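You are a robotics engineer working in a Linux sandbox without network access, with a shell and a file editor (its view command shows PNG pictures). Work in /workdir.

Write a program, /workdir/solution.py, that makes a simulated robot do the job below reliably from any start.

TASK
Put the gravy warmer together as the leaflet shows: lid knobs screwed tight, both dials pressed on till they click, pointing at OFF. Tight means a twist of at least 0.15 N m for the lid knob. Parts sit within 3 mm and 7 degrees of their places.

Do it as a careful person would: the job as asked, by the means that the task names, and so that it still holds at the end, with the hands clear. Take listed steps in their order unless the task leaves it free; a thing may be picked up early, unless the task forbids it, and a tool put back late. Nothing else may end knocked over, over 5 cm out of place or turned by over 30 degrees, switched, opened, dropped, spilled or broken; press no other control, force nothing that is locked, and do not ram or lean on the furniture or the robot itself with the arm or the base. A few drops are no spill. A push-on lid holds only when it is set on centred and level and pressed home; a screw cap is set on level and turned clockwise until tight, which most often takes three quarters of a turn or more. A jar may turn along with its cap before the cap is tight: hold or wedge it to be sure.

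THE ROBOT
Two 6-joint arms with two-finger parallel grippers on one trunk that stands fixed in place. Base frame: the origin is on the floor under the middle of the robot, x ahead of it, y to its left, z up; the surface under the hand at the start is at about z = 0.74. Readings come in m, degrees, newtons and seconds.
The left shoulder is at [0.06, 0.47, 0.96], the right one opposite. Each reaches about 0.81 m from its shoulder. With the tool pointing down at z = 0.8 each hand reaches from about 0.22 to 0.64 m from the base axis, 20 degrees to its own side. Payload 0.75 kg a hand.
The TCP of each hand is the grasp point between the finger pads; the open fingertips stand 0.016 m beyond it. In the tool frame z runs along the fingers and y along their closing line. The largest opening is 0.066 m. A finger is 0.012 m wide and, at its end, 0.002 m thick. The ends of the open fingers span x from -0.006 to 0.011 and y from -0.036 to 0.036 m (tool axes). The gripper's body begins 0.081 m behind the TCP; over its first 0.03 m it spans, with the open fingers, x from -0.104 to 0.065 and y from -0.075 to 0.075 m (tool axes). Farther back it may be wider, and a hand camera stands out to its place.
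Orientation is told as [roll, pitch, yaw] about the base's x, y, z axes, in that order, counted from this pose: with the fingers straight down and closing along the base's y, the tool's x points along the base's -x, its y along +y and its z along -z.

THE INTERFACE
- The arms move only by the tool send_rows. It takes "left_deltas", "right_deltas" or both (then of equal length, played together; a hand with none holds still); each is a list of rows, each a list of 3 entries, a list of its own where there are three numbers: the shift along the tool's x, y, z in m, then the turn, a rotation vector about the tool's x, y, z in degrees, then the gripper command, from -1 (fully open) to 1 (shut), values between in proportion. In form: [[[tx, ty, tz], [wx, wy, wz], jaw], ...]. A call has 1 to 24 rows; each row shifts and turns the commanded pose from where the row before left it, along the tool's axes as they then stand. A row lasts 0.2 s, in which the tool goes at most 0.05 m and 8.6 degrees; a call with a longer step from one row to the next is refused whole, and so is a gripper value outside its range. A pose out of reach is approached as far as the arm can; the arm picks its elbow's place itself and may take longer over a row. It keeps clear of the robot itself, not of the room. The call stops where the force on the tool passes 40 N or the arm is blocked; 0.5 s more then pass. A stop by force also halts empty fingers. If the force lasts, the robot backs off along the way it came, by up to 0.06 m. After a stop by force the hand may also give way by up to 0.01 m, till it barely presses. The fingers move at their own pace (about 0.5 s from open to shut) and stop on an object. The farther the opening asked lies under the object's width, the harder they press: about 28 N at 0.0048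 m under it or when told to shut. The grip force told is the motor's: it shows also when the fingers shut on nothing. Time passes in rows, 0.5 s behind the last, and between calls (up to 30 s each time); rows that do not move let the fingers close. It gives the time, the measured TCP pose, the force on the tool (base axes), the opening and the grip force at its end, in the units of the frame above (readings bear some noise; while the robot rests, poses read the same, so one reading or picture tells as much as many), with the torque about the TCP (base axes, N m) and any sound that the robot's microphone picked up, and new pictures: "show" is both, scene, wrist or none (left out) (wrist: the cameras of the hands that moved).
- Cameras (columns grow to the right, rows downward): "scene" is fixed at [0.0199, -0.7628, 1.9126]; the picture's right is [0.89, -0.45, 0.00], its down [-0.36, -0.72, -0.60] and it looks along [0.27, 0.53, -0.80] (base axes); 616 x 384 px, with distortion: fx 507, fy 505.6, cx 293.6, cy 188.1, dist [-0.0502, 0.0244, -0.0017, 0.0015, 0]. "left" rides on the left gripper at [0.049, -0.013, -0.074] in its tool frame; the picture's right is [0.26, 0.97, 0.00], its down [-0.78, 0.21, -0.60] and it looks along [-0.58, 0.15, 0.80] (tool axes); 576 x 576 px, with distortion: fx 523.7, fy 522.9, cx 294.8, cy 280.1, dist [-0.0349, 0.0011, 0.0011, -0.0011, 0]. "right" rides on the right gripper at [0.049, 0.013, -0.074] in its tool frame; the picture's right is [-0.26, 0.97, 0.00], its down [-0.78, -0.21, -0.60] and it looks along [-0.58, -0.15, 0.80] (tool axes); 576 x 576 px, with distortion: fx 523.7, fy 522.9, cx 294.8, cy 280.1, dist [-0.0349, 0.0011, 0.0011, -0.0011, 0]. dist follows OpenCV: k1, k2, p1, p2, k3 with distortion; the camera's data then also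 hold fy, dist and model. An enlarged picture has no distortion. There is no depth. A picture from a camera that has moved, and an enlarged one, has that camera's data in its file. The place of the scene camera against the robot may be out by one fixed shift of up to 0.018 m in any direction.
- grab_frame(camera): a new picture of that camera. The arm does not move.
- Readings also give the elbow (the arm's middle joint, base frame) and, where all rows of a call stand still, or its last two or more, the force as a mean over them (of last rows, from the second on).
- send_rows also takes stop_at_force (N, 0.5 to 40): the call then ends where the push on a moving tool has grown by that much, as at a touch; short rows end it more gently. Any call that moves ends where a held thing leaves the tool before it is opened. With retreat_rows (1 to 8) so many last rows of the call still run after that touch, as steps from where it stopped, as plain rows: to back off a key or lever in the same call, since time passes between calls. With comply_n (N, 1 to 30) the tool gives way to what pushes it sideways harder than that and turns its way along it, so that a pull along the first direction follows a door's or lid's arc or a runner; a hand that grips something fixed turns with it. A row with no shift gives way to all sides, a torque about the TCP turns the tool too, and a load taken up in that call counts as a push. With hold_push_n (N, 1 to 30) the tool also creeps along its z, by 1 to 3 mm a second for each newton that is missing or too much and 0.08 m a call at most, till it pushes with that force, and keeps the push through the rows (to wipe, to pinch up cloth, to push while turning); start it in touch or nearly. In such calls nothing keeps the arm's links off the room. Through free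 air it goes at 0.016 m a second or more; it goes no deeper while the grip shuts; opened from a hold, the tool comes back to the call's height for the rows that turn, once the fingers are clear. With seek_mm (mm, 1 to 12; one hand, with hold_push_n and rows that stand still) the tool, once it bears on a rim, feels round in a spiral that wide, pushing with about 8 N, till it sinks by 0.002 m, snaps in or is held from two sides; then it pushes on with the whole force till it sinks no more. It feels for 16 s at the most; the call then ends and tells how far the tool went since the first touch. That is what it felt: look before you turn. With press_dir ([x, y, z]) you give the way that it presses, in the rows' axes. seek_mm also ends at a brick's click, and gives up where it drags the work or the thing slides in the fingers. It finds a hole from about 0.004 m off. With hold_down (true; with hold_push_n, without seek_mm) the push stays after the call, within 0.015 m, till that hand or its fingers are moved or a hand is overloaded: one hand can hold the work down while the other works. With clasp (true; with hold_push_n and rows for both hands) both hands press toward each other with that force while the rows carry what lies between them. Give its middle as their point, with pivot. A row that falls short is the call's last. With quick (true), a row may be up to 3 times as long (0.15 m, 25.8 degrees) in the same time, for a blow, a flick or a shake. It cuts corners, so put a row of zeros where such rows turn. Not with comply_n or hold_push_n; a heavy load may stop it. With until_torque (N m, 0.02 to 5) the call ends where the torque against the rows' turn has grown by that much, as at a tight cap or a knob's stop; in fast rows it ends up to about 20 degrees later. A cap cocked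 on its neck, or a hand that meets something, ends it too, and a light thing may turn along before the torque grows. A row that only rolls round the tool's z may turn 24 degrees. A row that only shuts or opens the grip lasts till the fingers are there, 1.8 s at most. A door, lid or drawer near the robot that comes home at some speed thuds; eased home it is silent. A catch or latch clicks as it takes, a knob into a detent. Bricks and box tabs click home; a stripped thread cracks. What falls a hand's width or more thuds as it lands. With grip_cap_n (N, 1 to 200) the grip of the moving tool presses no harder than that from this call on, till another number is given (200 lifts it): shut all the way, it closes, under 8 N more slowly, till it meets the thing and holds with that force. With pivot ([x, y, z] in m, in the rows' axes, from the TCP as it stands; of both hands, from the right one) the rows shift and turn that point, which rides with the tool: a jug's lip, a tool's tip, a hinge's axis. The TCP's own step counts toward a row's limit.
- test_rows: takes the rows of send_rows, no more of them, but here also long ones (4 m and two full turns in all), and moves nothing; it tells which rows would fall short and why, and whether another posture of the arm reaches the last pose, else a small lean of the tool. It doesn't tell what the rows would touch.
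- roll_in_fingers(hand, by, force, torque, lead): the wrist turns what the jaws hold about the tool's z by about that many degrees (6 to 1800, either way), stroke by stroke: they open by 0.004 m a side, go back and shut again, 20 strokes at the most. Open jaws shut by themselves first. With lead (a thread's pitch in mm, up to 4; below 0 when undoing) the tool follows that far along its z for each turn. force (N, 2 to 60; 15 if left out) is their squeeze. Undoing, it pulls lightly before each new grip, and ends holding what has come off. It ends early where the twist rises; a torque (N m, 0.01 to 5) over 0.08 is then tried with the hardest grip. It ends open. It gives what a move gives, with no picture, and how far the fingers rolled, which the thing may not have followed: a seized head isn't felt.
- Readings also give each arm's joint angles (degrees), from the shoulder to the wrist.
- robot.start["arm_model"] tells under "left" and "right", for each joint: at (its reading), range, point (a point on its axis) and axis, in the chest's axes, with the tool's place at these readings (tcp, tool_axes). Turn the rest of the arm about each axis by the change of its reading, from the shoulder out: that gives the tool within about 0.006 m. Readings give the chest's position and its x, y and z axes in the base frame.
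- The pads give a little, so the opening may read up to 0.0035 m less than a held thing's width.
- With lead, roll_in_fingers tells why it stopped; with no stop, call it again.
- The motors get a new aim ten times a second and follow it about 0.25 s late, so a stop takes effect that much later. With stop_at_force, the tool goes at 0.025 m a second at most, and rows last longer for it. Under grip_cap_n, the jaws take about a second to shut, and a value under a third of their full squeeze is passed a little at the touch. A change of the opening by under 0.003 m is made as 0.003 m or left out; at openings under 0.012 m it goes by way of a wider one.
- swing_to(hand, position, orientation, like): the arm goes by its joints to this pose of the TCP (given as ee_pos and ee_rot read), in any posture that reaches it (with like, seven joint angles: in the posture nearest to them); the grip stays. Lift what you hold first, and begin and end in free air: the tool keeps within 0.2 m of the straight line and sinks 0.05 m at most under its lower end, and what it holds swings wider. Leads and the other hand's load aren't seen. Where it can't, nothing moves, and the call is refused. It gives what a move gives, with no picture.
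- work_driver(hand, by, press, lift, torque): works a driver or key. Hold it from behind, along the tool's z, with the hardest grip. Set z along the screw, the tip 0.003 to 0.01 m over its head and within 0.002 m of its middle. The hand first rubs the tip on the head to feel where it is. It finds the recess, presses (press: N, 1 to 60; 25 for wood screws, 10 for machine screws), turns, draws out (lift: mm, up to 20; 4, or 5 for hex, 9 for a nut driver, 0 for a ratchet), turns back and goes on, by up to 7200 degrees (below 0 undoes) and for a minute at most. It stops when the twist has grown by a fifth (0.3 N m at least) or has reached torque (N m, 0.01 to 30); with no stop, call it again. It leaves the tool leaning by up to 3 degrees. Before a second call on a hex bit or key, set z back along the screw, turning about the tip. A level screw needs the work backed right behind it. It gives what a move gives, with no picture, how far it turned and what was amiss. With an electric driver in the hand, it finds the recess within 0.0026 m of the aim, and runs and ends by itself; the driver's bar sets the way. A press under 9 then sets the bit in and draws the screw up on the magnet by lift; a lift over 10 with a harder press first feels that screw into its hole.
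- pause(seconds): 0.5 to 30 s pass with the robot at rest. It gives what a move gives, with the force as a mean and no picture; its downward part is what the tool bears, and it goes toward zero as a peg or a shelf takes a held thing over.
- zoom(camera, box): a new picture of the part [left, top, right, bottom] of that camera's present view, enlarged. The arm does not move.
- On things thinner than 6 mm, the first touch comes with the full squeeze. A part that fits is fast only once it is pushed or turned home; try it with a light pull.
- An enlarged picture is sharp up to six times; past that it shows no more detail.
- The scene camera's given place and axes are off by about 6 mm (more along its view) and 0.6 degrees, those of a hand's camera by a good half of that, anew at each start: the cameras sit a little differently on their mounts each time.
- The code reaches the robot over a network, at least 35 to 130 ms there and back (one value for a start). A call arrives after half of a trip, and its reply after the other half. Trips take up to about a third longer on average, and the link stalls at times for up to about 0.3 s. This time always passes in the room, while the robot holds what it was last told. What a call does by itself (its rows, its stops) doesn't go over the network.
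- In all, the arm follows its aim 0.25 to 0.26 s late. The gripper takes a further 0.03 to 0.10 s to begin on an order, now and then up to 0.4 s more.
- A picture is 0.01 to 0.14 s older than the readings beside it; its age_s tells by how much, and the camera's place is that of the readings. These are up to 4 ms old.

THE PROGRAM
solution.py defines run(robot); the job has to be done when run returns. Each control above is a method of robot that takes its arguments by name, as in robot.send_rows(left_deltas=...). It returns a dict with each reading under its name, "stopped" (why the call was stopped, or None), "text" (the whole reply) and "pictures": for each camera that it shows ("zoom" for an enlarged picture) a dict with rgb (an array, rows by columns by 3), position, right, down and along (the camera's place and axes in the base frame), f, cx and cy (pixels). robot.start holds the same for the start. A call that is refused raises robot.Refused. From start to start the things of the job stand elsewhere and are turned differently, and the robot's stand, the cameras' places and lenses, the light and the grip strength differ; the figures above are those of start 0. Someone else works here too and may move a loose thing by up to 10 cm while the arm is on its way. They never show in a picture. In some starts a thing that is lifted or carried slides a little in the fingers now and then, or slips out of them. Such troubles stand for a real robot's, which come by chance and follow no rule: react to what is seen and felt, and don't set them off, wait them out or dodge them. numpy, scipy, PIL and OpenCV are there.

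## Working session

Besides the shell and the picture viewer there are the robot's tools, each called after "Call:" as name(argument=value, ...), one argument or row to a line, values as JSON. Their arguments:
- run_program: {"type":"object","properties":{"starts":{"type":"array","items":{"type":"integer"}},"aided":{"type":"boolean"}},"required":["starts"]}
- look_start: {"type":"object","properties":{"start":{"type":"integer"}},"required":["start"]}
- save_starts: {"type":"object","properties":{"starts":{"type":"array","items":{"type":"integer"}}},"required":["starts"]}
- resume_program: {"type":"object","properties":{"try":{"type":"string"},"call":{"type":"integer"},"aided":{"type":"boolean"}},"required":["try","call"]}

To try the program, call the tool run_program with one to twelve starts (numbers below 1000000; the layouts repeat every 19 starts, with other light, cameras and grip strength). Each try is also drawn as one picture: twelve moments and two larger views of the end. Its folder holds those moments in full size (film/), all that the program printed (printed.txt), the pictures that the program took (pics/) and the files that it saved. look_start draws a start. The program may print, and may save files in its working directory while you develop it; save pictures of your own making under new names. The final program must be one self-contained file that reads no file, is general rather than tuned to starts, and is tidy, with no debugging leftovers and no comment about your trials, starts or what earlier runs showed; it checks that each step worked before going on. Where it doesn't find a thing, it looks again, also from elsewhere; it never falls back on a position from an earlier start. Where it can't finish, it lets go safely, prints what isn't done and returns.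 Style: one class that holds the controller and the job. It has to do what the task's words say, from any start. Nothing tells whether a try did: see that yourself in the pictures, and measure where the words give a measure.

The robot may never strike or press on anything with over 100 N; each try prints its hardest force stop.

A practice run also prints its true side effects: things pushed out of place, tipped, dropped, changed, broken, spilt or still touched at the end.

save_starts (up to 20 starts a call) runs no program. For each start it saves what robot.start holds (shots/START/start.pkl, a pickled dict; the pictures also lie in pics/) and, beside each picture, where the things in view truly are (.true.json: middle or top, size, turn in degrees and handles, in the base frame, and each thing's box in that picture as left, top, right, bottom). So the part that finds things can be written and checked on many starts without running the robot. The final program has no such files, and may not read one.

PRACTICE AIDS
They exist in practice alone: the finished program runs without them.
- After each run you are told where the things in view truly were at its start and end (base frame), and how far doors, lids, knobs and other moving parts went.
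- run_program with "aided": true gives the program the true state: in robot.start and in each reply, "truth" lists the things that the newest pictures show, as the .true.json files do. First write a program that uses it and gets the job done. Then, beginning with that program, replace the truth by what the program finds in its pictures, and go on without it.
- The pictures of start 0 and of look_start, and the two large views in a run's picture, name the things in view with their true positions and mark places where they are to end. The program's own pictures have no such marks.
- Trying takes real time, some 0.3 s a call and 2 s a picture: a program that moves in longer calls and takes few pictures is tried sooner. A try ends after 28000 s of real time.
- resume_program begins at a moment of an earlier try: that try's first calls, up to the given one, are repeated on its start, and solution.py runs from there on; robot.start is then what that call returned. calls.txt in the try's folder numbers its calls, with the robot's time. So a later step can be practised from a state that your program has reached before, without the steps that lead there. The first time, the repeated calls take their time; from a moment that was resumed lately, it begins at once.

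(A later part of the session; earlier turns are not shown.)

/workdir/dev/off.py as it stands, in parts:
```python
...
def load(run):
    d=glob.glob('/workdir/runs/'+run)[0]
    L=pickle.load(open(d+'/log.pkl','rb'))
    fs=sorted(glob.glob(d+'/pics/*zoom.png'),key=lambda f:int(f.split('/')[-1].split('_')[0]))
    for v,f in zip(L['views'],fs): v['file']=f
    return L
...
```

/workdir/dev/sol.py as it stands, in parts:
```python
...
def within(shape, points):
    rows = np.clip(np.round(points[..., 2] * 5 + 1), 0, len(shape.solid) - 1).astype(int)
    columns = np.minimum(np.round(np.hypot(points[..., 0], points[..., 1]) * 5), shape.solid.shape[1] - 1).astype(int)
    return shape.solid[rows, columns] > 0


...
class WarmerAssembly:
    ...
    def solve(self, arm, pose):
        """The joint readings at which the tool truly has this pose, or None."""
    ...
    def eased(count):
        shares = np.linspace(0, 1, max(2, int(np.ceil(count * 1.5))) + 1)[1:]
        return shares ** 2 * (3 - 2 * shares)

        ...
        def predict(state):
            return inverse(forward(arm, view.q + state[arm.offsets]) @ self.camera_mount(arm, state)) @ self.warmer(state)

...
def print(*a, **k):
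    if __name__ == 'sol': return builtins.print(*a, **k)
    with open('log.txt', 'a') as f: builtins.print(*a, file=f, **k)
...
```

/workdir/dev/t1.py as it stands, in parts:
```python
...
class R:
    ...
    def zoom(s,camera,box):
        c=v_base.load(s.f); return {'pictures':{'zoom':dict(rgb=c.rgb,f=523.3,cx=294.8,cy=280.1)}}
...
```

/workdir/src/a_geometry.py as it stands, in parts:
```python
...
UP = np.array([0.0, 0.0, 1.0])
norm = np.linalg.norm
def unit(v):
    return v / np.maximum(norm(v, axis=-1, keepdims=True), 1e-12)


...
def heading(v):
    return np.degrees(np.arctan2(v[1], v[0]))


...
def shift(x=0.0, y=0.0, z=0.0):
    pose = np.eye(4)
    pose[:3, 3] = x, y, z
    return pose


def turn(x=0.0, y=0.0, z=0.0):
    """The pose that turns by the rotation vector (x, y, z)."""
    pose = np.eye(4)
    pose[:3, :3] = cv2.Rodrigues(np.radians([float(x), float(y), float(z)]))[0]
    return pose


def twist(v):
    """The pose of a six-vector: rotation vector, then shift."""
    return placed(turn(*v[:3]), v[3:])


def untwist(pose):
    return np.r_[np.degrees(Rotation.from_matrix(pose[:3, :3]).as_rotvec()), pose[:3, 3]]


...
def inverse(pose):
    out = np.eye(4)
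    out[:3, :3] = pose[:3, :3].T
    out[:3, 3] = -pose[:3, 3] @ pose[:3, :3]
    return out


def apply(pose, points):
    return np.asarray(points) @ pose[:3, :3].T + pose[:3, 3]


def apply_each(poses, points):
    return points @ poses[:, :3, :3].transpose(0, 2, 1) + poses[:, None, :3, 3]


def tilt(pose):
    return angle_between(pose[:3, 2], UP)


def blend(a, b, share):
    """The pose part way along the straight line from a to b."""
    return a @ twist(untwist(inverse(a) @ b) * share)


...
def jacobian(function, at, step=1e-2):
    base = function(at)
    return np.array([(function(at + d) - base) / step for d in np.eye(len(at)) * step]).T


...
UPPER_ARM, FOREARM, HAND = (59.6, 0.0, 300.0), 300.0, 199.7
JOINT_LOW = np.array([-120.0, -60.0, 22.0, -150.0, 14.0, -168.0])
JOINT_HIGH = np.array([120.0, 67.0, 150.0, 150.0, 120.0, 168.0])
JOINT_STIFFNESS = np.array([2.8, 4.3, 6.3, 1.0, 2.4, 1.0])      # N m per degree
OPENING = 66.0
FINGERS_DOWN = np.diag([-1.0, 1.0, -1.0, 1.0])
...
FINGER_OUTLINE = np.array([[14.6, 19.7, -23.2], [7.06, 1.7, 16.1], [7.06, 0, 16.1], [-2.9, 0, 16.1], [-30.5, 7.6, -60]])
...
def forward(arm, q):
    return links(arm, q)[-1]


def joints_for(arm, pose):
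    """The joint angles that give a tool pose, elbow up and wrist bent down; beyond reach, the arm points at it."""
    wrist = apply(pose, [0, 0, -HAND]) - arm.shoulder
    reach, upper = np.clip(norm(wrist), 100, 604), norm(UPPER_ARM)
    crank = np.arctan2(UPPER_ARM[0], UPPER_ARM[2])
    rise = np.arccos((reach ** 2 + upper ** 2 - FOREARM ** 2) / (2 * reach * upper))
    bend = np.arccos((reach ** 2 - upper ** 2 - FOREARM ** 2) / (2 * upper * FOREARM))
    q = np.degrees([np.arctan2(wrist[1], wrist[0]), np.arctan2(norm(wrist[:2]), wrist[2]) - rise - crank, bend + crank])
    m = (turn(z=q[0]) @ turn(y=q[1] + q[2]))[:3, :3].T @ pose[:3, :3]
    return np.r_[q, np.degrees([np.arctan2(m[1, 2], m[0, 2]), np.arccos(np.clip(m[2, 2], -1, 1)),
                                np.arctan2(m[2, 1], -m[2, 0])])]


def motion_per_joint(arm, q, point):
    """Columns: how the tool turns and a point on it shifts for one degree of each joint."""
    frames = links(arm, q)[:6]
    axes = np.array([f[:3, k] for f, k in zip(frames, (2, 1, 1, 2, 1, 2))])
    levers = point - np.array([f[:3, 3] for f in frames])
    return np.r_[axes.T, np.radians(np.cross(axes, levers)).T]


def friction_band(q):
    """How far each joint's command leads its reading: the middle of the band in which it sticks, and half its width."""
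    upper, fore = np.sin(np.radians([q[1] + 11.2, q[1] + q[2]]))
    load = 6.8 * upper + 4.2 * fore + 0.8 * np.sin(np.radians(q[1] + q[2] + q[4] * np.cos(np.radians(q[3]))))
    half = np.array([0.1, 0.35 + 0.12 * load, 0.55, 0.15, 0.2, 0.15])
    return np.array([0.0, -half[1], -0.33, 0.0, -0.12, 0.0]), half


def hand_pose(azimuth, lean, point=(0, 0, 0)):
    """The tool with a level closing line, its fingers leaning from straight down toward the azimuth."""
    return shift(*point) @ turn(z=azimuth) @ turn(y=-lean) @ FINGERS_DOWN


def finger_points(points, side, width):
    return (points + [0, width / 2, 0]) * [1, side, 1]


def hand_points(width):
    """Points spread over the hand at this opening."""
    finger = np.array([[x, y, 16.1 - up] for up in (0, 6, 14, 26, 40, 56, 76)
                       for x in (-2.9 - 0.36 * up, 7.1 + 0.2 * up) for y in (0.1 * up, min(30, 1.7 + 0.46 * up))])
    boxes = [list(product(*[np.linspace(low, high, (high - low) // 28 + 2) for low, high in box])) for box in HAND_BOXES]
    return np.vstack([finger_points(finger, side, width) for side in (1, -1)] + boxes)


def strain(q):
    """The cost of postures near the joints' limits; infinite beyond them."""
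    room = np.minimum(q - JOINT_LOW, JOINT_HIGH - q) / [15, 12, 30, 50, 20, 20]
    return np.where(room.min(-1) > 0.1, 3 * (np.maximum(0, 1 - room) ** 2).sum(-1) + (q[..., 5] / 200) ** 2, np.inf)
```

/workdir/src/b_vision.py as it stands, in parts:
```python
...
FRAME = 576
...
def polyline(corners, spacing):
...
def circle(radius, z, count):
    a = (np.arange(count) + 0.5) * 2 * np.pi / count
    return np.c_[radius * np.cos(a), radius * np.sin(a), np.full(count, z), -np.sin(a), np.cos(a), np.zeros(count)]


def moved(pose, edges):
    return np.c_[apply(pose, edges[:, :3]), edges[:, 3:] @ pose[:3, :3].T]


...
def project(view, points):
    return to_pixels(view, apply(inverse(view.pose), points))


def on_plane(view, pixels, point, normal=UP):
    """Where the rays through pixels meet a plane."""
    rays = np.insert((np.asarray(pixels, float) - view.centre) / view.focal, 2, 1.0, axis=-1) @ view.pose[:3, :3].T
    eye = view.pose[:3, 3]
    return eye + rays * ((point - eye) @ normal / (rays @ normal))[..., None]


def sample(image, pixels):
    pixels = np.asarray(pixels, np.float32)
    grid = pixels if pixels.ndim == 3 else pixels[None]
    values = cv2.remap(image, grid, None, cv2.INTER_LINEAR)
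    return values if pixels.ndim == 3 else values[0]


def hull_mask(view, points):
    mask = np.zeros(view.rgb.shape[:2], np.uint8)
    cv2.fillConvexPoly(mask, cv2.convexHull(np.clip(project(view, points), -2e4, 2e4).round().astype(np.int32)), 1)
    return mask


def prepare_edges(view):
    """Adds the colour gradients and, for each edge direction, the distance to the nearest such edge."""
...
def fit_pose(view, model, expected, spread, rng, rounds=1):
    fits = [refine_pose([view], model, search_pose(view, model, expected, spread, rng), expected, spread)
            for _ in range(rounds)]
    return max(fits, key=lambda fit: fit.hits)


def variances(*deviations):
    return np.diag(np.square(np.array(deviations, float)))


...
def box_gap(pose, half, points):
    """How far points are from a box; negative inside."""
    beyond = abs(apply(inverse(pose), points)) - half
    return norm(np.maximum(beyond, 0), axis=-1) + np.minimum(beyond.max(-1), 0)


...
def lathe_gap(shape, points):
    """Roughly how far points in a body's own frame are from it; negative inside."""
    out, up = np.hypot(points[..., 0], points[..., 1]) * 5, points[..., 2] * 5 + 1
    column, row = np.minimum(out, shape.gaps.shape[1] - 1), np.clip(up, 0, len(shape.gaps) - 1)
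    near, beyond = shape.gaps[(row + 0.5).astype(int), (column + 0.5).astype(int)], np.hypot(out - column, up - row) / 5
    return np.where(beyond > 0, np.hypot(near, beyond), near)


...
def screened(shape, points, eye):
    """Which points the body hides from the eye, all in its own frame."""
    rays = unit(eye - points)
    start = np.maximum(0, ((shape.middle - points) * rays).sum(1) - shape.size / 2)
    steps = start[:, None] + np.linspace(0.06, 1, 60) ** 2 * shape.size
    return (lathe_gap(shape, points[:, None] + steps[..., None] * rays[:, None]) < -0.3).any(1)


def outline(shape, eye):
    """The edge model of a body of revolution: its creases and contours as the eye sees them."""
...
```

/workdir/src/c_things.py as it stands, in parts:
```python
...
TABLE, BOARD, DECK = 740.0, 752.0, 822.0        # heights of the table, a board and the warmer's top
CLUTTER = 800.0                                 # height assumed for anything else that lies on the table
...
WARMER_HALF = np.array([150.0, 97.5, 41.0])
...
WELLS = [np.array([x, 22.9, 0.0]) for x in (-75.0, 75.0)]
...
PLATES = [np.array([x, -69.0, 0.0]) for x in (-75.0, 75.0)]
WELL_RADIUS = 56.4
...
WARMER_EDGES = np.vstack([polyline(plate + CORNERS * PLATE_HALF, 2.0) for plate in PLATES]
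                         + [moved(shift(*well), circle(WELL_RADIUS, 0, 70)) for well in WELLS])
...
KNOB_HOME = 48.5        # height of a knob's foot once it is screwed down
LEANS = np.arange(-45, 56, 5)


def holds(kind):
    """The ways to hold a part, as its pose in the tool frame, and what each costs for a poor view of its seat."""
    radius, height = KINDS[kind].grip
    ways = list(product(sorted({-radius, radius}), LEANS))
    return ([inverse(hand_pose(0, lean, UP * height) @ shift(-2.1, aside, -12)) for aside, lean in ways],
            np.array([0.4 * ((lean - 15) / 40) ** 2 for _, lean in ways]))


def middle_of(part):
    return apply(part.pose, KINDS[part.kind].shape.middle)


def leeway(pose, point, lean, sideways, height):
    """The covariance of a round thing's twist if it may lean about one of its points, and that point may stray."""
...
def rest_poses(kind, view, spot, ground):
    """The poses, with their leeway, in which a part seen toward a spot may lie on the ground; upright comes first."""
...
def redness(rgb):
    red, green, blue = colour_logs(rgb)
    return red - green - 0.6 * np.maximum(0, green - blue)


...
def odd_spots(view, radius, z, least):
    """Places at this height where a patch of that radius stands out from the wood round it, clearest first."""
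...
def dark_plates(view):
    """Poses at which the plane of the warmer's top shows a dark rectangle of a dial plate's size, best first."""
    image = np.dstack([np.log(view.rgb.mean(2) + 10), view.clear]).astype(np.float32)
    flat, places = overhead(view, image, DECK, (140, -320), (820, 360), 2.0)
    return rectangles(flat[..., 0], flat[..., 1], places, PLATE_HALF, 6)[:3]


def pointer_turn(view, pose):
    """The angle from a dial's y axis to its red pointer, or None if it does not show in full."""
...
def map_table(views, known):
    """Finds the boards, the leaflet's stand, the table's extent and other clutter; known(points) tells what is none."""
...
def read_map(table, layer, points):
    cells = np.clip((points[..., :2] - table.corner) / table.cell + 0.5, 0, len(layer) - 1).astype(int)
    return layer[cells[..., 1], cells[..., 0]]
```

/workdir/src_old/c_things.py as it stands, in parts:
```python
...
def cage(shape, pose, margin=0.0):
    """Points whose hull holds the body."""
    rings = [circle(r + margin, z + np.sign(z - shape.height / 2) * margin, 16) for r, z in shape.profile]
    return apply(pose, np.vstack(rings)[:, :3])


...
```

```bash
cd /workdir/dev && cat > p8.py <<'E'
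from off import *
D=[]
for r in glob.glob('/workdir/runs/015*')+glob.glob('/workdir/runs/01[0-3]*'):
    L=pickle.load(open(r+'/log.pkl','rb'))
    for a in('left','right'):
        V=[d for d in L['views'] if d['arm']==a]
        for p,d in zip(V,V[1:]):
            if abs(d['q']-p['q']).max()<1 or 'held' in d['tag'] or d['tag'] not in('survey','warmer','first'): continue
            D.append(np.r_[d['q'],d['cmd']-d['q'],d['q']-p['q']])
D=np.array(D); q,lag,mv=D[:,:6],D[:,6:12],D[:,12:]; print(len(D))
sn=lambda a:np.sin(np.radians(a)); cs=lambda a:np.cos(np.radians(a))
up,fo=sn(q[:,1]+11.2),sn(q[:,1]+q[:,2]); ha=sn(q[:,1]+q[:,2])*cs(q[:,4])+cs(q[:,1]+q[:,2])*sn(q[:,4])*cs(q[:,3])
g3=fo*sn(q[:,4])*sn(q[:,3]); g4=cs(q[:,1]+q[:,2])*sn(q[:,4])+fo*cs(q[:,4])*cs(q[:,3]); one=up*0+1
for k,F in enumerate(([one],[one,up,fo,ha],[one,fo,ha],[one,g3],[one,g4],[one])):
    for lo,hi in((.7,4),(4,400)):
      for s in(1,-1):
        m=(s*mv[:,k]>lo)&(s*mv[:,k]<hi); A=np.array(F).T[m]; y=lag[m,k]; w=np.ones(len(y))
        for i in range(9): c=np.linalg.lstsq(A*w[:,None],y*w,rcond=None)[0]; e=y-A@c; w=1/np.sqrt(1+(e/.15)**2)
        old=np.array([friction_band(x)[0][k]+s*friction_band(x)[1][k] for x in q[m]])
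        print(k,lo,s,m.sum(),c,'mad %.2f sd %.2f'%(np.median(abs(e))*1.48,e.std()),'old med %.2f mad %.2f'%(np.median(y-old),1.48*np.median(abs(y-old-np.median(y-old)))))
E
python3 p8.py
```

```text
379
0 0.7 1 10 [0.23] mad 0.27 sd 0.20 old med 0.13 mad 0.27
0 0.7 -1 4 [-0.18] mad 0.18 sd 0.19 old med -0.08 mad 0.18
0 4 1 191 [0.18] mad 0.13 sd 0.15 old med 0.08 mad 0.13
0 4 -1 174 [-0.19] mad 0.13 sd 0.16 old med -0.09 mad 0.14
1 0.7 1 13 [-1.2  -1.09  1.94 -0.27] mad 0.10 sd 0.15 old med -0.20 mad 0.15
1 0.7 -1 66 [-1.87 -1.74  0.44  0.14] mad 0.14 sd 0.20 old med 0.23 mad 0.13
1 4 1 161 [ 1.34 -0.36 -1.35 -0.34] mad 0.21 sd 0.30 old med -0.18 mad 0.27
1 4 -1 131 [-0.44 -1.78 -1.16 -0.1 ] mad 0.18 sd 0.20 old med 0.11 mad 0.19
2 0.7 1 30 [ 2.99 -3.24 -0.16] mad 0.26 sd 0.31 old med -0.36 mad 0.28
2 0.7 -1 21 [ 0.01 -0.62 -0.44] mad 0.18 sd 0.19 old med 0.17 mad 0.21
2 4 1 147 [ 1.07 -0.94 -0.13] mad 0.26 sd 0.30 old med -0.03 mad 0.28
2 4 -1 148 [-2.    1.09  0.33] mad 0.42 sd 0.56 old med -0.04 mad 0.42
3 0.7 1 4 [-1.09 -3.46] mad 0.02 sd 0.02 old med -0.20 mad 0.09
3 0.7 -1 0 [0. 0.] mad nan sd nan old med nan mad nan
3 4 1 128 [0.18 0.76] mad 0.16 sd 0.26 old med 0.13 mad 0.25
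3 4 -1 70 [-0.2   0.88] mad 0.16 sd 0.24 old med -0.23 mad 0.21
4 0.7 1 45 [ 0.01 -0.51] mad 0.22 sd 0.29 old med 0.07 mad 0.19
4 0.7 -1 59 [-0.14 -0.35] mad 0.24 sd 0.28 old med 0.20 mad 0.22
4 4 1 111 [ 0.24 -0.25] mad 0.19 sd 0.28 old med 0.16 mad 0.19
4 4 -1 130 [-0.25 -0.5 ] mad 0.27 sd 0.29 old med -0.04 mad 0.24
5 0.7 1 3 [-0.51] mad 0.05 sd 0.13 old med -0.70 mad 0.00
5 0.7 -1 5 [0.32] mad 0.20 sd 0.52 old med 0.40 mad 0.31
5 4 1 106 [0.28] mad 0.27 sd 0.34 old med 0.16 mad 0.30
5 4 -1 94 [-0.37] mad 0.27 sd 0.26 old med -0.23 mad 0.27
numpy/_core/fromnumeric.py:3860: RuntimeWarning: Mean of empty slice.
  return _methods._mean(a, axis=axis, dtype=dtype,
numpy/_core/_methods.py:144: RuntimeWarning: invalid value encountered in scalar divide
  ret = ret.dtype.type(ret / rcount)
numpy/_core/_methods.py:222: RuntimeWarning: Degrees of freedom <= 0 for slice
  ret = _var(a, axis=axis, dtype=dtype, out=out, ddof=ddof,
numpy/_core/_methods.py:180: RuntimeWarning: invalid value encountered in divide
  arrmean = um.true_divide(arrmean, div, out=arrmean,
numpy/_core/_methods.py:214: RuntimeWarning: invalid value encountered in scalar divide
  ret = ret.dtype.type(ret / rcount)
```

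```bash
cd /workdir && python3 - <<'E'
s=open('src/a_geometry.py').read()
a=s.index("def joints_for"); b=s.index("def motion_per_joint")
s=s[:a]+'''def joints_for(arm, poses):
    """The joint angles that give tool poses, elbow up and wrist bent down; beyond its reach the arm points there."""
    x, y, z = np.moveaxis(poses[..., :3, 3] - HAND * poses[..., :3, 2] - arm.shoulder, -1, 0)
    reach, upper = np.clip(np.sqrt(x * x + y * y + z * z), 100, 604), norm(UPPER_ARM)
    crank = np.arctan2(UPPER_ARM[0], UPPER_ARM[2])
    rise = np.arccos((reach ** 2 + upper ** 2 - FOREARM ** 2) / (2 * reach * upper))
    bend = np.arccos((reach ** 2 - upper ** 2 - FOREARM ** 2) / (2 * upper * FOREARM))
    waist, shoulder, elbow = np.arctan2(y, x), np.arctan2(np.hypot(x, y), z) - rise - crank, bend + crank
    m = Rotation.from_euler('zy', -np.stack([waist, shoulder + elbow], -1)).as_matrix() @ poses[..., :3, :3]
    return np.degrees(np.stack([waist, shoulder, elbow, np.arctan2(m[..., 1, 2], m[..., 0, 2]),
                                np.arccos(np.clip(m[..., 2, 2], -1, 1)), np.arctan2(m[..., 2, 1], -m[..., 2, 0])], -1))


'''+s[b:]
a=s.index("    upper, fore = np.sin"); b=s.index("def hand_pose")
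s=s[:a]+'''    angles = np.radians([q[1] + 11.2, q[1] + q[2], q[3], q[4]])
    (upper, fore, roll, pitch), (_, fore_cos, roll_cos, pitch_cos) = np.sin(angles), np.cos(angles)
    load = 0.82 * upper + 0.5 * fore + 0.1 * (fore * pitch_cos + fore_cos * pitch * roll_cos)
    droop = fore_cos * pitch + fore * pitch_cos * roll_cos
    return (np.array([0.0, -0.35 - load, -0.33, 0.8 * fore * pitch * roll, -0.03 - 0.4 * droop, 0.0]),
            np.array([0.13, 0.25 + load, 0.5, 0.18, 0.2, 0.22]))


'''+s[b:]
open('src/a_geometry.py','w').write(s)
s=open('src/c_things.py').read()
s=s.replace('''    ways = list(product(sorted({-radius, radius}), LEANS))
    return ([inverse(hand_pose(0, lean, UP * height) @ shift(-2.1, aside, -12)) for aside, lean in ways],
            np.array([0.4 * ((lean - 15) / 40) ** 2 for _, lean in ways]))
''','''    ways = list(product(sorted({-radius, radius}), LEANS))
    tools = [hand_pose(0, lean, UP * (height + abs(lean) / 45)) @ shift(-2.1, aside, -12) for aside, lean in ways]
    return np.linalg.inv(tools), np.array([0.4 * ((lean - 15) / 40) ** 2 for _, lean in ways])
''').replace("LEANS = np.arange(-45, 56, 5)\n","LEANS = np.arange(-45, 56, 5)\nSPINS = np.array([turn(z=spin) for spin in range(0, 360, 10)])\nSLACK = 28.0            # how much wider than a part the fingers open for it\n")
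open('src/c_things.py','w').write(s)
E
cat > src/d_motion.py <<'E'
# ---------------------------------------------------------------- controller and job

class Setback(Exception):
    """A step did not work out; the job looks again and retries it."""


class WarmerAssembly:
    """Drives both arms and assembles the warmer."""

    def __init__(self, robot):
        self.robot = robot
        self.rng = np.random.default_rng(0)
        self.arms = [self.new_arm('left', 1, 0), self.new_arm('right', -1, 12)]
        # Estimated together: for each arm six joint offsets and the camera's seat, then the warmer's place and yaw.
        self.state = np.r_[np.zeros(24), 0, 0, DECK, 0]
        self.doubt = variances(*[0.8, 0.6, 0.8, 2, 1.5, 2.5, 0.3, 0.3, 0.3, 3, 3, 3.5] * 2, 1, 1, 0.3, 1)
        # A part's pose is None while it is missing; its station is the side of the warmer that it has been given to.
        self.parts = [Record(kind=kind, index=index, pose=None, station=None, pointer_seen=False)
                      for kind in KINDS for index in (0, 1)]
        self.table = None
        self.sounds = []
        self.read(robot.start)

    def new_arm(self, name, side, index):
        start = self.robot.start
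        model, picture = start['arm_model'][name], start['pictures'][name]
        arm = Record(name=name, side=side, offsets=slice(index, index + 6), seat=slice(index + 6, index + 12),
                     shoulder=np.round((np.array(model['point'][1]) + start['chest position']) * 1000),
                     signs=np.array([-side, 1, 1, -side, 1, -side]),
                     lens=Record(focal=picture['f'], centre=np.array([picture['cx'], picture['cy']])),
                     jaw=-1.0, command=None, bias=np.zeros(6), load=None, hold=None, parked=True)
        camera = shift(*picture['position'] * 1000)
        camera[:3, :3] = np.c_[picture['right'], picture['down'], picture['along']]
        arm.mount = twist(untwist(inverse(forward(arm, np.delete(model['at'], 2) * arm.signs)) @ camera))
        return arm

    # ------------------------------------------------------------ readings and true poses

    def read(self, reply):
        for arm in self.arms:
            q = np.delete(reply[arm.name + '_joint angles'], 2) * arm.signs
            point = forward(arm, q)[:3, 3]
            slopes = motion_per_joint(arm, q, point)[3:]
            miss = np.array(reply[arm.name + '_ee_pos']) * 1000 - point
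            arm.q = q + slopes.T @ np.linalg.solve(slopes @ slopes.T + 8 * np.eye(3), miss)
            arm.width = reply[arm.name + '_width'] * 1000
            arm.force, arm.torque = np.array(reply[arm.name + '_wrist_force']), np.array(reply[arm.name + '_torque'])
            if arm.load:
                arm.load.pose = self.tool(arm) @ arm.hold
        self.sounds.append(str(reply.get('heard')))
        return reply

    def tool(self, arm):
        return forward(arm, arm.q + self.state[arm.offsets])

    def camera_mount(self, arm, state=None):
        return arm.mount @ twist((self.state if state is None else state)[arm.seat])

    def warmer(self, state=None):
        x, y, z, yaw = (self.state if state is None else state)[24:]
        return shift(x, y, z) @ turn(z=yaw)

    def readings_for(self, arm, poses):
        """The joint readings at which the tool truly has these poses."""
        return joints_for(arm, np.asarray(poses)) - self.state[arm.offsets]

    def revise(self, state):
        """Takes over a new estimate; what lies on the warmer goes along with it."""
        for part in self.lying():
            if self.on_warmer(part.pose):
                part.pose = self.warmer(state) @ inverse(self.warmer()) @ part.pose
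        self.state = state

    # ------------------------------------------------------------ room to move

    def lying(self, but=None):
        """The parts whose place is known and that are in no hand."""
        return [part for part in self.parts
                if part.pose is not None and part is not but and all(part is not arm.load for arm in self.arms)]

    def on_warmer(self, pose):
        return (abs((inverse(self.warmer()) @ pose)[:2, 3]) < WARMER_HALF[:2]).all() and pose[2, 3] > BOARD + 12

    def boxes(self):
        return [(self.warmer() @ shift(z=-WARMER_HALF[2]), WARMER_HALF)] + (self.table.boxes if self.table else [])

    def gaps(self, points, parts):
        """How far points are from the table, from each fixed thing on it and from each of some parts."""
        gaps = [points[..., 2] - TABLE] + [box_gap(pose, half, points) for pose, half in self.boxes()]
        if self.table:
            aside = read_map(self.table, self.table.clutter, points)
            gaps.append(np.hypot(aside, np.maximum(0, points[..., 2] - CLUTTER)))
        return np.array(gaps + [lathe_gap(KINDS[p.kind].shape, apply(inverse(p.pose), points)) for p in parts])

    def crowding(self, arm, tools, points, margins, parts):
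        """For each tool pose, the cost of its points and the forearm coming nearer to things than their margins."""
        q = np.radians(joints_for(arm, tools)).T
        along = np.c_[np.sin(q[1] + q[2]) * np.cos(q[0]), np.sin(q[1] + q[2]) * np.sin(q[0]), np.cos(q[1] + q[2])]
        forearm = apply_each(tools, -HAND * UP[None]) - np.arange(0, 200, 60)[:, None] * along[:, None] - 45 * UP
        margins = np.r_[np.broadcast_to(margins, len(points)), np.full(4, 20.0)]
        room = (self.gaps(np.hstack([apply_each(tools, points), forearm]), parts) / margins).min(-1)
        return (10 * np.maximum(0, 1 - room) ** 2 + 0.5 * np.exp(-np.maximum(room, 0) / 1.5)).sum(0)

    def pose_costs(self, arm, tools, width, margin, parts):
        """How awkward each tool pose is, for the joints and for room; infinite where it cannot be reached."""
        costs, points = strain(self.readings_for(arm, tools)), hand_points(width)
        reached = np.isfinite(costs)
        if reached.any():
            margins = margin + np.minimum(12, 0.13 * (16 - points[:, 2]))
            costs[reached] += self.crowding(arm, tools[reached], points, margins, parts)
        return costs

    # ------------------------------------------------------------ motion

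    def take_over(self, arm):
        """Sets the arm's command outright to where it rests, so that the rows after it start from a known one."""
        arm.command = arm.q + friction_band(arm.q)[0]
        pose = forward(arm, arm.command)
        angles = Rotation.from_matrix((pose @ FINGERS_DOWN)[:3, :3]).as_euler('xyz', degrees=True)
        try:
            self.read(self.robot.swing_to(hand=arm.name, position=(pose[:3, 3] / 1000).tolist(),
                                          orientation=angles.tolist()))
        except self.robot.Refused:
            arm.command = arm.q

    def send(self, arm, commands):
        """Plays joint commands as rows."""
        rows, pose = [], forward(arm, arm.command)
        for q in commands:
            whole = untwist(inverse(pose) @ forward(arm, q))
            count = int(max(norm(whole[:3]) / 7.8, norm(whole[3:]) / 45.0)) + 1
            for between in np.linspace(arm.command, q, count + 1)[1:]:
                step = untwist(inverse(pose) @ forward(arm, between))
                rows.append([(step[3:] / 1000).tolist(), step[:3].tolist(), arm.jaw])
                pose = forward(arm, between)
            arm.command = q
        for first in range(0, len(rows), 24):
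            try:
                reply = self.read(self.robot.send_rows(**{arm.name + '_deltas': rows[first:first + 24]}))
                trouble = reply['stopped'] or 'out of reach' in reply['text'] and 'out of reach'
            except self.robot.Refused as refusal:
                trouble = refusal
            if trouble:
                self.take_over(arm)
                raise Setback(f'the {arm.name} arm was stopped: {trouble}')

    def follow(self, arm, path, push=0.0):
        """Leads the joints along a path of readings, each command ahead by that joint's friction.

        push is the force with which the fingertips are to bear down meanwhile; a held part's weight is allowed for.
        """
        commands, sense = [], None
        push -= KINDS[arm.load.kind].weight if arm.load else 0
        for before, q in zip([arm.q] + list(path), path):
            levers = motion_per_joint(arm, q, apply(forward(arm, q), FINGERTIPS))[5]
            lead = -push * np.degrees(levers) / 1000 / JOINT_STIFFNESS
            middle, half = friction_band(q)
            sense = np.where(abs(q - before) > 0.01, np.sign(q - before), np.tanh(3 * lead) if sense is None else sense)
            if not commands:
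                commands.append(before + middle + arm.bias + 0.8 * (lead + sense * half))
            commands.append(q + middle + arm.bias + lead + sense * half)
        self.send(arm, commands)

    def glide(self, arm, pose, pace=12.0, push=0.0):
        """Moves the tool along a straight line, as far as the joints allow; pace is the longest step of a row."""
        start, first = self.tool(arm), arm.q
        whole = untwist(inverse(start) @ pose)
        shares = eased(max(norm(whole[3:]), 5 * norm(whole[:3])) / pace)
        path = self.readings_for(arm, [blend(start, pose, share) for share in shares]).clip(JOINT_LOW, JOINT_HIGH)
        if abs(np.diff(np.r_[[first], path], axis=0)).max() > 30:
            raise Setback(f'the {arm.name} arm cannot go straight there')
        self.follow(arm, path, push)
        if not push:
            steady = (abs(arm.q - first) > 1.0) & (abs(path[-1] - path[len(path) // 2]) > 0.3)
            arm.bias += np.where(steady, [0.2, 0.6, 0.4, 0.2, 0.3, 0.2], 0) * np.clip(path[-1] - arm.q, -0.5, 0.5)

    def settle(self, arm, pose, point=FINGERTIPS, within=(1.0, 1.5), tries=6):
        """Nudges single joints until a point of the tool is near enough its place: (sideways, in height)."""
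        goal, boost, last = apply(pose, point), np.zeros(6), np.zeros(6)
        weights = np.r_[np.full(3, 0.5), 1 / within[0], 1 / within[0], 1 / within[1]]
        for attempt in range(tries + 1):
            tool = self.tool(arm)
            miss = np.r_[untwist(pose @ inverse(tool))[:3], goal - apply(tool, point)]
            if attempt == tries or norm(miss[3:5]) < within[0] and abs(miss[5]) < within[1] and norm(miss[:3]) < 2.0:
                return norm(miss[3:])
            slopes = motion_per_joint(arm, arm.q + self.state[arm.offsets], goal)
            lead = (KINDS[arm.load.kind].weight if arm.load else 0) * np.degrees(slopes[5]) / 1000 / JOINT_STIFFNESS
            slopes, choices = slopes * weights[:, None], []
            for free in ([0, 4], [0], [4], [1], [0, 1], [1, 4], [0, 1, 4], [0, 3, 4, 5], [0, 1, 3, 4, 5], range(6)):
                step, some = np.zeros(6), slopes[:, free]
                step[free] = np.linalg.solve(some.T @ some + 0.05 * np.eye(len(free)), some.T @ (miss * weights))
                fuss = (step != 0) @ [0.1, 0.2, 0.6, 0.1, 0.1, 0.05]
                choices.append((norm(slopes @ step - miss * weights) ** 2 + fuss, step))
            step = min(choices, key=lambda choice: choice[0])[1]
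            sense, before = np.sign(step), arm.q
            boost = np.where(sense == last, boost, 0)
            middle, half = friction_band(arm.q)
            self.send(arm, [arm.q + step + middle + arm.bias + lead + sense * (0.9 * half + boost)])
            stuck = sense * (arm.q - before) < 0.4 * abs(step)
            boost, last = np.where(stuck, boost + [0.05, 0.12, 0.12, 0.12, 0.1, 0.12], boost / 2), sense

    def set_jaws(self, arm, width):
        """Opens or shuts the fingers while the joints rest without strain."""
        rest = arm.q + friction_band(arm.q)[0]
        self.send(arm, [rest])
        arm.jaw = float(np.clip(1 - 2 * width / OPENING, -1, 1))
        self.send(arm, [rest] * 2)

    def arch(self, arm, goal, top):
        """The corners of a way to some readings that first rises to a height, as far as the arm can."""
        ends = np.array([forward(arm, q) for q in (arm.q, goal)])
        ends[:, 2, 3] = np.maximum(ends[:, 2, 3], top)
        return np.array([arm.q, *joints_for(arm, ends).clip(JOINT_LOW, JOINT_HIGH), goal])

    def travel(self, arm, pose):
        """Takes the tool to a pose by the lowest arch that keeps clear of everything, with the other arm parked."""
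        for other in self.arms:
            if other is not arm:
                self.park(other)
        goal, points = self.readings_for(arm, pose).clip(JOINT_LOW, JOINT_HIGH), hand_points(arm.width)
        if arm.load:
            points = np.r_[points, cage(KINDS[arm.load.kind].shape, arm.hold)]
        choices, level = [], max(pose[2, 3], self.tool(arm)[2, 3])
        for rise in (-300, 0, 35, 70, 110, 160, 220):
            corners = self.arch(arm, goal, level + rise)
            path = np.vstack([np.linspace(a, b, int(1.5 * rows_between(arm, a, b)) + 2)[1:]
                              for a, b in zip(corners, corners[1:])])
            tools = np.array([forward(arm, q + self.state[arm.offsets]) for q in path])
            costs = self.crowding(arm, tools, points, 30.0, self.lying())
            choices.append((np.maximum(0, costs - 1.5).sum() + max(0, rise + 35) / 50, corners))
            if costs.max() < 1.5:
                break
        corners = min(choices, key=lambda choice: choice[0])[1]
        slowness = 1 + 0.3 * KINDS[arm.load.kind].weight if arm.load else 1
        legs = [a + eased(slowness * rows_between(arm, a, b))[:, None] * (b - a)
                for a, b in zip(corners, corners[1:]) if abs(b - a).max() > 0.1]
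        arm.bias, arm.parked = np.zeros(6), False
        for leg in legs:
            self.follow(arm, leg)

    def park(self, arm):
        if not arm.parked:
            self.travel(arm, hand_pose(0, 0, [330, arm.shoulder[1], 1050]))
            arm.parked = True

    def withdraw(self, arm):
        """Draws the fingers back and up from what they are round."""
        self.glide(arm, backed(self.tool(arm)))

E
cat > src/e_looking.py <<'E'
    # ------------------------------------------------------------ looking

    def look(self, arm, point=None, radius=None):
        """A picture of the arm's camera, enlarged to so much round a point if one is given."""
        tool = self.tool(arm)
        view = Record(arm=arm, q=arm.q, width=arm.width, pose=tool @ self.camera_mount(arm), **vars(arm.lens))
        box = np.array([0, 0, FRAME, FRAME])
        if point is not None:
            half = np.clip(1.1 * view.focal * radius / norm(point - view.pose[:3, 3]), 56, FRAME / 2)
            middle = np.clip(project(view, point), half, FRAME - half)
            box = np.r_[middle - half, middle + half]
        picture = self.robot.zoom(camera=arm.name, box=[int(round(b)) for b in box])['pictures']['zoom']
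        view.rgb = np.ascontiguousarray(picture['rgb'])
        view.focal, view.centre = np.float32(picture['f']), np.float32([picture['cx'], picture['cy']])
        hidden = sum(hull_mask(view, apply(tool, finger_points(solid, side, arm.width)))
                     for solid in FINGER_SOLIDS for side in (1, -1))
        view.clear = cv2.erode((hidden == 0).astype(np.uint8), np.ones((11, 11)), borderValue=0)
        return prepare_edges(view)

    def face(self, arm, point, distance, aside=0.0, lean=0.0, but=None):
        """Brings the camera to a clear view of a point, about that far off, that far round it and with that lean."""
        ray = unit(np.r_[((294, 200) - arm.lens.centre) / arm.lens.focal, 1])
        ways = np.array(list(product(range(-75, 76, 15), range(-30, 41, 10), (1.0, 1.3, 1.7))))
        tools = np.array([hand_pose(heading(point - arm.shoulder) + azimuth, tip, point)
                          @ shift(*-apply(self.camera_mount(arm), ray * distance * scale)) for azimuth, tip, scale in ways])
        costs = self.pose_costs(arm, tools, arm.width, 35.0, self.lying())
        costs += (((ways - [aside, lean, 1]) / [45, 25, 0.4]) ** 2).sum(1)
        eyes = (tools @ self.camera_mount(arm))[:, :3, 3]
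        sights = point + np.linspace(30, distance, 20)[:, None] * unit(eyes - point)[:, None]
        costs += 6 * np.clip(1 - self.gaps(sights, self.lying(but))[1:].min((0, 2)) / 16, 0, 1)
        if costs.min() > 25:
            raise Setback(f'the {arm.name} camera has no view of {point.round()}')
        self.travel(arm, tools[costs.argmin()])

    def learn(self, predict, slack, view, model, least, rounds=1):
        """Fits a model whose pose in the camera follows from the state, and corrects the state by what is found.

        slack is the covariance of what the state cannot explain. Tells whether the model was there.
        """
        expected = predict(self.state)
        slopes = jacobian(lambda state: untwist(inverse(expected) @ predict(state)), self.state)
        spread = slopes @ self.doubt @ slopes.T + slack
        fit = fit_pose(view, model, view.pose @ expected, spread, self.rng, rounds)
        if fit.match < least or fit.hits < 50:
            return False
        gain = self.doubt @ slopes.T @ np.linalg.inv(spread)
        self.revise(self.state + gain @ untwist(inverse(view.pose @ expected) @ fit.pose))
        self.doubt = self.doubt - gain @ (spread - fit.spread) @ gain.T
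        return True

    def calibrate_camera(self, arm, views):
        """Finds how the camera sits on the hand from the open fingers, which stand still in all its pictures."""
        view = Record(**vars(views[0]))
        view.rgb, view.clear = np.mean([v.rgb for v in views], axis=0), np.pad(np.ones((FRAME - 8,) * 2, np.uint8), 4)
        edges = np.vstack([polyline(finger_points(FINGER_OUTLINE, side, view.width), 1.0) for side in (1, -1)])
        return self.learn(lambda state: inverse(self.camera_mount(arm, state)), variances(*[0.05] * 3, *[0.1] * 3),
                          prepare_edges(view), lambda eye: edges, 0.7, rounds=2)

    def unscreened(self, edges, pose, eye, but=None):
        """Those edges of a thing at a pose that no other part hides from the eye, which is given in its frame."""
        for part in self.parts:
            if part is not but and part.pose is not None and norm((part.pose - pose)[:3, 3]) < 220:
                local = inverse(part.pose) @ pose
                edges = edges[~screened(KINDS[part.kind].shape, apply(local, edges[:, :3]), apply(local, eye))]
        return edges

    # ------------------------------------------------------------ the warmer

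    def warmer_edges(self, eye):
        return self.unscreened(WARMER_EDGES, self.warmer(), eye)

    def sight_warmer(self, view, rounds=1):
        """Corrects the calibration and the warmer's place by its top; False if that is not where it should be."""
        arm = view.arm

        def camera(state):
            return forward(arm, view.q + state[arm.offsets]) @ self.camera_mount(arm, state)

        in_camera = inverse(camera(self.state)) @ self.warmer()
        wobble = jacobian(lambda v: untwist(inverse(in_camera) @ twist(v) @ in_camera), np.zeros(6))
        slack = wobble @ variances(0.15, 0.15, 0.2, 0.5, 0.5, 0.5) @ wobble.T
        found = self.learn(lambda state: inverse(camera(state)) @ self.warmer(state), slack, view, self.warmer_edges,
                           0.55, rounds)
        view.pose = camera(self.state)
        return found

    def spot_warmer(self, view):
        """Searches a whole picture for the warmer; tells whether it is in it."""
        for guess, plate, yaw in product(dark_plates(view), PLATES, (0, 180)):
            fit = fit_pose(view, lambda eye: moved(shift(*-plate), self.warmer_edges(eye + plate)),
                           guess @ turn(z=yaw), variances(2.5, 2.5, 4, 8, 8, 10), self.rng)
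            if fit.hits * fit.match > 120:
                middle = on_plane(view, project(view, apply(fit.pose, -plate)), UP * DECK)
                self.revise(np.r_[self.state[:24], middle, heading(fit.pose[:3, 0])])
                self.doubt[24:, 24:] += variances(15, 15, 0, 4)
                if self.sight_warmer(view, rounds=3):
                    return True
        return False

    def stand_at(self, arm, azimuth, radius, lean, z):
        """Goes to a lookout, given from the arm's shoulder with the azimuth counted away from the other arm."""
        azimuth *= arm.side
        self.travel(arm, hand_pose(azimuth, lean, arm.shoulder * [1, 1, 0] + apply(turn(z=azimuth), [radius, 0, z])))

    def find_warmer(self, arms):
        for arm, lookout in product(arms, WARMER_LOOKOUTS):
            self.stand_at(arm, *lookout)
            view = self.look(arm)
            if self.sight_warmer(view, rounds=3) or self.spot_warmer(view):
                return view
        raise Setback('the warmer is nowhere to be seen')

    def check_warmer(self, arm, point, distance, aside=0.0, lean=0.0):
        """Looks at a point of the warmer to see where it stands now, and searches for it if it has been moved."""
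        for turned in (0, -35, 35):
            self.face(arm, apply(self.warmer(), point), distance, aside + turned, lean)
            view = self.look(arm)
            if self.sight_warmer(view, rounds=2):
                return view
            if not self.spot_warmer(view):
                self.find_warmer([arm])
        raise Setback('the warmer does not show from near by')

    # ------------------------------------------------------------ the parts

    def fit_part(self, view, kind, pose, spread, but=None, rounds=1):
        def model(eye):
            edges = outline(KINDS[kind].shape, eye)
            if self.on_warmer(pose):
                edges = edges[(apply(pose, edges[:, :3])[:, 2] > DECK) | (norm(edges[:, :2], axis=1) < 50)]
            return self.unscreened(edges, pose, eye, but) if but else edges

        fit = fit_pose(view, model, pose, spread, self.rng, rounds)
        fit.kind, fit.good = kind, fit.match > KINDS[kind].match and fit.hits > 40
        return fit

    def adopt(self, part, view, pose):
        """Records a part's pose as seen in a view, a dial's with its pointer along y."""
        angle = pointer_turn(view, pose) if part.kind == 'dial' else None
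        part.pose, part.pointer_seen = pose @ turn(z=angle or 0), angle is not None
        if view.arm.load is part:
            view.arm.hold = inverse(self.tool(view.arm)) @ part.pose

    def measure(self, arm, part, lean, stray, height=1.5):
        """Corrects a part's pose, which may be out by about so much, from where the camera is; False if it is gone."""
        kind = KINDS[part.kind]
        view = self.look(arm, middle_of(part), kind.shape.size / 2 + 2.5 * stray + 4)
        pivot = apply(inverse(arm.hold), FINGERTIPS) if arm.load is part else kind.shape.middle
        fit = self.fit_part(view, part.kind, part.pose, leeway(part.pose, pivot, lean, stray, height), part, rounds=2)
        if fit.good:
            self.adopt(part, view, fit.pose)
        return fit.good

    def identify(self, view, kinds, spot, ground):
        """The best fit of a part of these kinds lying toward a spot, or None."""
        fits, tries = [], [[(kind, *way) for way in rest_poses(kind, view, spot, ground)] for kind in kinds]
        for ways in zip(*tries):
            fits += [fit for fit in (self.fit_part(view, *way) for way in ways) if fit.good]
            if any(fit.match > 1.3 * KINDS[fit.kind].match for fit in fits):
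                break
        return max(fits, key=lambda fit: fit.hits * fit.match, default=None)

    def register(self, view, fit):
        """Decides which part has been found: one that was missing, or else the nearest of its kind, which was moved."""
        if fit.kind == 'crock':
            rim = project(view, apply(fit.pose, circle(57, 74, 60)[:, :3]))
            red = np.median(redness(sample(view.rgb, rim))[sample(view.clear, rim) > 0]) > 0.35
            parts = [part for part in self.parts if part.kind == 'crock' and (part.index == 0) == red]
        else:
            parts = [part for part in self.parts if part.kind == fit.kind]

        def unlikelihood(part):
            return 25 if part.pose is None else norm((part.pose - fit.pose)[:3, 3]) + 1000 * self.on_warmer(part.pose)

        part = min(parts, key=unlikelihood)
        if unlikelihood(part) < 150:
            self.adopt(part, view, fit.pose)

    def notice(self, arm, keenness=1.0):
        """Takes a wide picture, and a close one of each spot on the wood that no known thing accounts for."""
        view = self.look(arm)
        for kinds, radius, z, least in ((('lid', 'crock'), 58, 780, 0.11), (('dial', 'collar', 'knob'), 15, 757, 0.22)):
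            for spot in odd_spots(view, radius, z, least / keenness)[:10]:
                sight = spot + np.arange(-25, 400, 5)[:, None] * unit(view.pose[:3, 3] - spot)
                if self.gaps(sight[sight[:, 2] > BOARD + 5], self.lying()).min() > 4 and all(
                        norm(sight - middle_of(part), axis=1).min() > 15 for part in self.lying()):
                    close = self.look(arm, spot, 1.3 * radius + 20)
                    fit = self.identify(close, kinds, spot, (TABLE + BOARD) / 2)
                    if fit:
                        self.register(close, fit)
        return view

    def nearer_arm(self, point):
        return min(self.arms, key=lambda arm: norm(point - arm.shoulder))

    def search(self, part, near):
        """Looks for a missing part, first near a point and then all over the table."""
        places = [near] + sorted((np.array([x, y, BOARD]) for x in (330, 490, 650) for y in np.linspace(-520, 520, 7)),
                                 key=lambda place: norm(place - near))
        for aside, place in product((0, 50, -50), places):
            arm = self.nearer_arm(place)
            self.face(arm, np.r_[place[:2], BOARD], 380, aside, -20)
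            self.notice(arm, keenness=1.7)
            if part.pose is not None:
                return
        raise Setback(f'a {part.kind} is nowhere to be seen')

    def examine(self, arm, part):
        """Takes a close look at a part, from other sides too if need be; if it is gone, finds it again."""
        shape, last = KINDS[part.kind].shape, middle_of(part)
        for aside, lean in ((0, 0), (45, 10), (-45, 10)):
            self.face(arm, last, 170 + 2 * shape.radius, aside, lean, part)
            if self.measure(arm, part, 2.0, 3.0) or self.measure(arm, part, 9.0, 8.0, 7.0):
                return
            known, part.pose = part.pose, None
            self.notice(arm)
            if part.pose is not None:
                raise Setback(f'the {part.kind} is not where it was')
            part.pose = known
        part.pose = None
        self.search(part, last)
        raise Setback(f'the {part.kind} is not where it was')

    def survey(self):
        """Calibrates each arm on the warmer, finds the parts and maps what else is on the table."""
        views = []
        for arm in self.arms:
            self.take_over(arm)
            arm.parked = False
            self.park(arm)
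        for arm in self.arms:
            backdrops = []
            for lookout in WARMER_LOOKOUTS[2::-1] + WARMER_LOOKOUTS[3:]:
                self.stand_at(arm, *lookout)
                backdrops.append(self.look(arm))
                if len(backdrops) >= 3 and self.calibrate_camera(arm, backdrops):
                    break
            else:
                raise Setback(f'the {arm.name} camera does not show its fingers')
            self.find_warmer([arm])
            for distance, aside, lean in ((330, 45, 20), (220, 20, 30), (270, 0, 0), (220, -20, 30), (330, -45, 20)):
                view = self.check_warmer(arm, np.array([0, -35.0, 0]), distance, aside * arm.side, lean)
            views.append(view)
            for lookout in TABLE_LOOKOUTS:
                self.stand_at(arm, *lookout)
                views.append(self.notice(arm))
        self.table = map_table(views, lambda points: self.gaps(points, self.lying())[1:].min(0) < 35)

E
cat > src/f_handling.py <<'E'
    # ------------------------------------------------------------ planning

    def grasps(self, arm, part, pose, ways):
        """Tool poses and their costs for a part at a pose: a row for each way to hold it, a column for each spin."""
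        tools = pose @ SPINS[None] @ np.linalg.inv(ways)[:, None]
        parts = self.lying(part) + [Record(kind=part.kind, pose=pose)]
        costs = self.pose_costs(arm, tools.reshape(-1, 4, 4), KINDS[part.kind].width + SLACK, 2.5, parts)
        return tools, costs.reshape(len(ways), -1)

    def hold_costs(self, part, pose):
        """The least cost of a part at a pose for each arm and each way to hold it."""
        ways, dislike = holds(part.kind)
        return np.array([self.grasps(arm, part, pose, ways)[1].min(1) + dislike for arm in self.arms])

    def free_spots(self, part):
        """Level places with room to set a part down, the roomiest first."""
        radius = KINDS[part.kind].shape.radius
        spots = np.array([[x, y, z] for x in range(260, 680, 15) for y in range(-500, 501, 15) for z in (TABLE, BOARD, DECK)])
        feet = spots[:, None] + circle(radius + 8, -3, 12)[:, :3]
        borne = (self.gaps(feet, []).min(0) < 0).all(1) & (read_map(self.table, self.table.inland, spots) > radius + 20)
        for well in WELLS:
            borne &= norm(spots - apply(self.warmer(), well), axis=1) > WELL_RADIUS + radius + 12
        spots = spots[borne]
        room = np.zeros(len(spots))
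        for reach in np.arange(0, radius + 80, 10):
            ring = spots[:, None] + circle(reach, 6 if reach < radius + 35 else 18, 24)[:, :3]
            room += 10 * ((room == reach) & (self.gaps(ring, self.lying(part)).min((0, 2)) > 4))
        chosen = []
        for spot, space in sorted(zip(spots, room), key=lambda item: -item[1]):
            if space > radius + 22 and all(norm(spot - other) > 110 for other in chosen):
                chosen.append(spot)
        if part.kind == 'crock':
            wells = [self.seat('crock', station)[:3, 3] for station in (0, 1)]
            chosen += [well for well in wells if all(norm(well - p.pose[:3, 3]) > 60 for p in self.lying(part))]
        return chosen

    def route(self, part, seat):
        """The first leg of the easiest way to a seat, by other places if the part must change hands or be righted.

        Returns the whole way's cost, the arm, how it is to hold the part, and where it is to set it down.
        """
        stops = [seat, part.pose]
        costs = [self.hold_costs(part, pose) for pose in stops]
        if (costs[0] + costs[1]).min() > REGRASP + 4:
            spots = self.free_spots(part)
            stops += [shift(*spot) for spot in spots]
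            if tilt(part.pose) > 60:
                shape = KINDS[part.kind].shape
                near = sorted((spot for spot in spots if spot[2] < DECK), key=lambda spot: norm(spot - middle_of(part)))
                stops += [shift(*spot + UP * shape.radius) @ spin @ turn(y=90) @ shift(*-shape.middle)
                          for spot in near[:3] for spin in SPINS[::4]]
            costs += [self.hold_costs(part, pose) for pose in stops[2:]]
        costs = np.array(costs)
        legs = (costs[:, None] + costs[None]).min((2, 3))
        onward = np.r_[0, np.full(len(stops) - 1, np.inf)]
        for _ in range(3):
            onward[2:] = (legs + onward).min(1)[2:] + REGRASP
        stop = (legs[1] + onward).argmin()
        arm, way = np.unravel_index((costs[1] + costs[stop]).argmin(), costs[1].shape)
        return legs[1, stop] + onward[stop], self.arms[arm], holds(part.kind)[0][way], stops[stop]

    # ------------------------------------------------------------ picking and placing

    def best_grasp(self, arm, part, pose, hold):
        """The easiest tool pose for a part held that way, and for a dial on its shaft the one that leaves it at OFF."""
        (tools,), (costs,) = self.grasps(arm, part, pose, hold[None])
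        if costs.min() > 25:
            raise Setback(f'the {arm.name} arm cannot get at the {part.kind}')
        return tools[costs.argmin()]

    def reach_round(self, arm, part, tool):
        """Brings the open fingers round a part at about that tool pose, checking on the way where the part is."""
        self.set_jaws(arm, KINDS[part.kind].width + SLACK)
        self.travel(arm, backed(tool))
        for _ in range(2):
            before = middle_of(part)
            if not self.measure(arm, part, 1.0, 2.0) or norm(middle_of(part) - before) > 8:
                raise Setback(f'the {part.kind} is not between the fingers')
            tool = shift(*middle_of(part) - before) @ tool
            if norm((tool - self.tool(arm))[:3, 3]) > 5:
                self.glide(arm, tool, 8)
            self.settle(arm, tool, within=(1.3, 1.3))

    def close_on(self, arm, part):
        self.set_jaws(arm, 0)
        if abs(arm.width - KINDS[part.kind].width) > 5:
            raise Setback(f'the fingers missed the {part.kind}')

    def measure_load(self, arm):
        """Sees how the part sits in the fingers now."""
        if not (self.measure(arm, arm.load, 2.0, 1.5) or self.measure(arm, arm.load, 10.0, 4.0, 4.0)):
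            raise Setback(f'the {arm.load.kind} does not show in the fingers')

    def pick(self, arm, part, hold):
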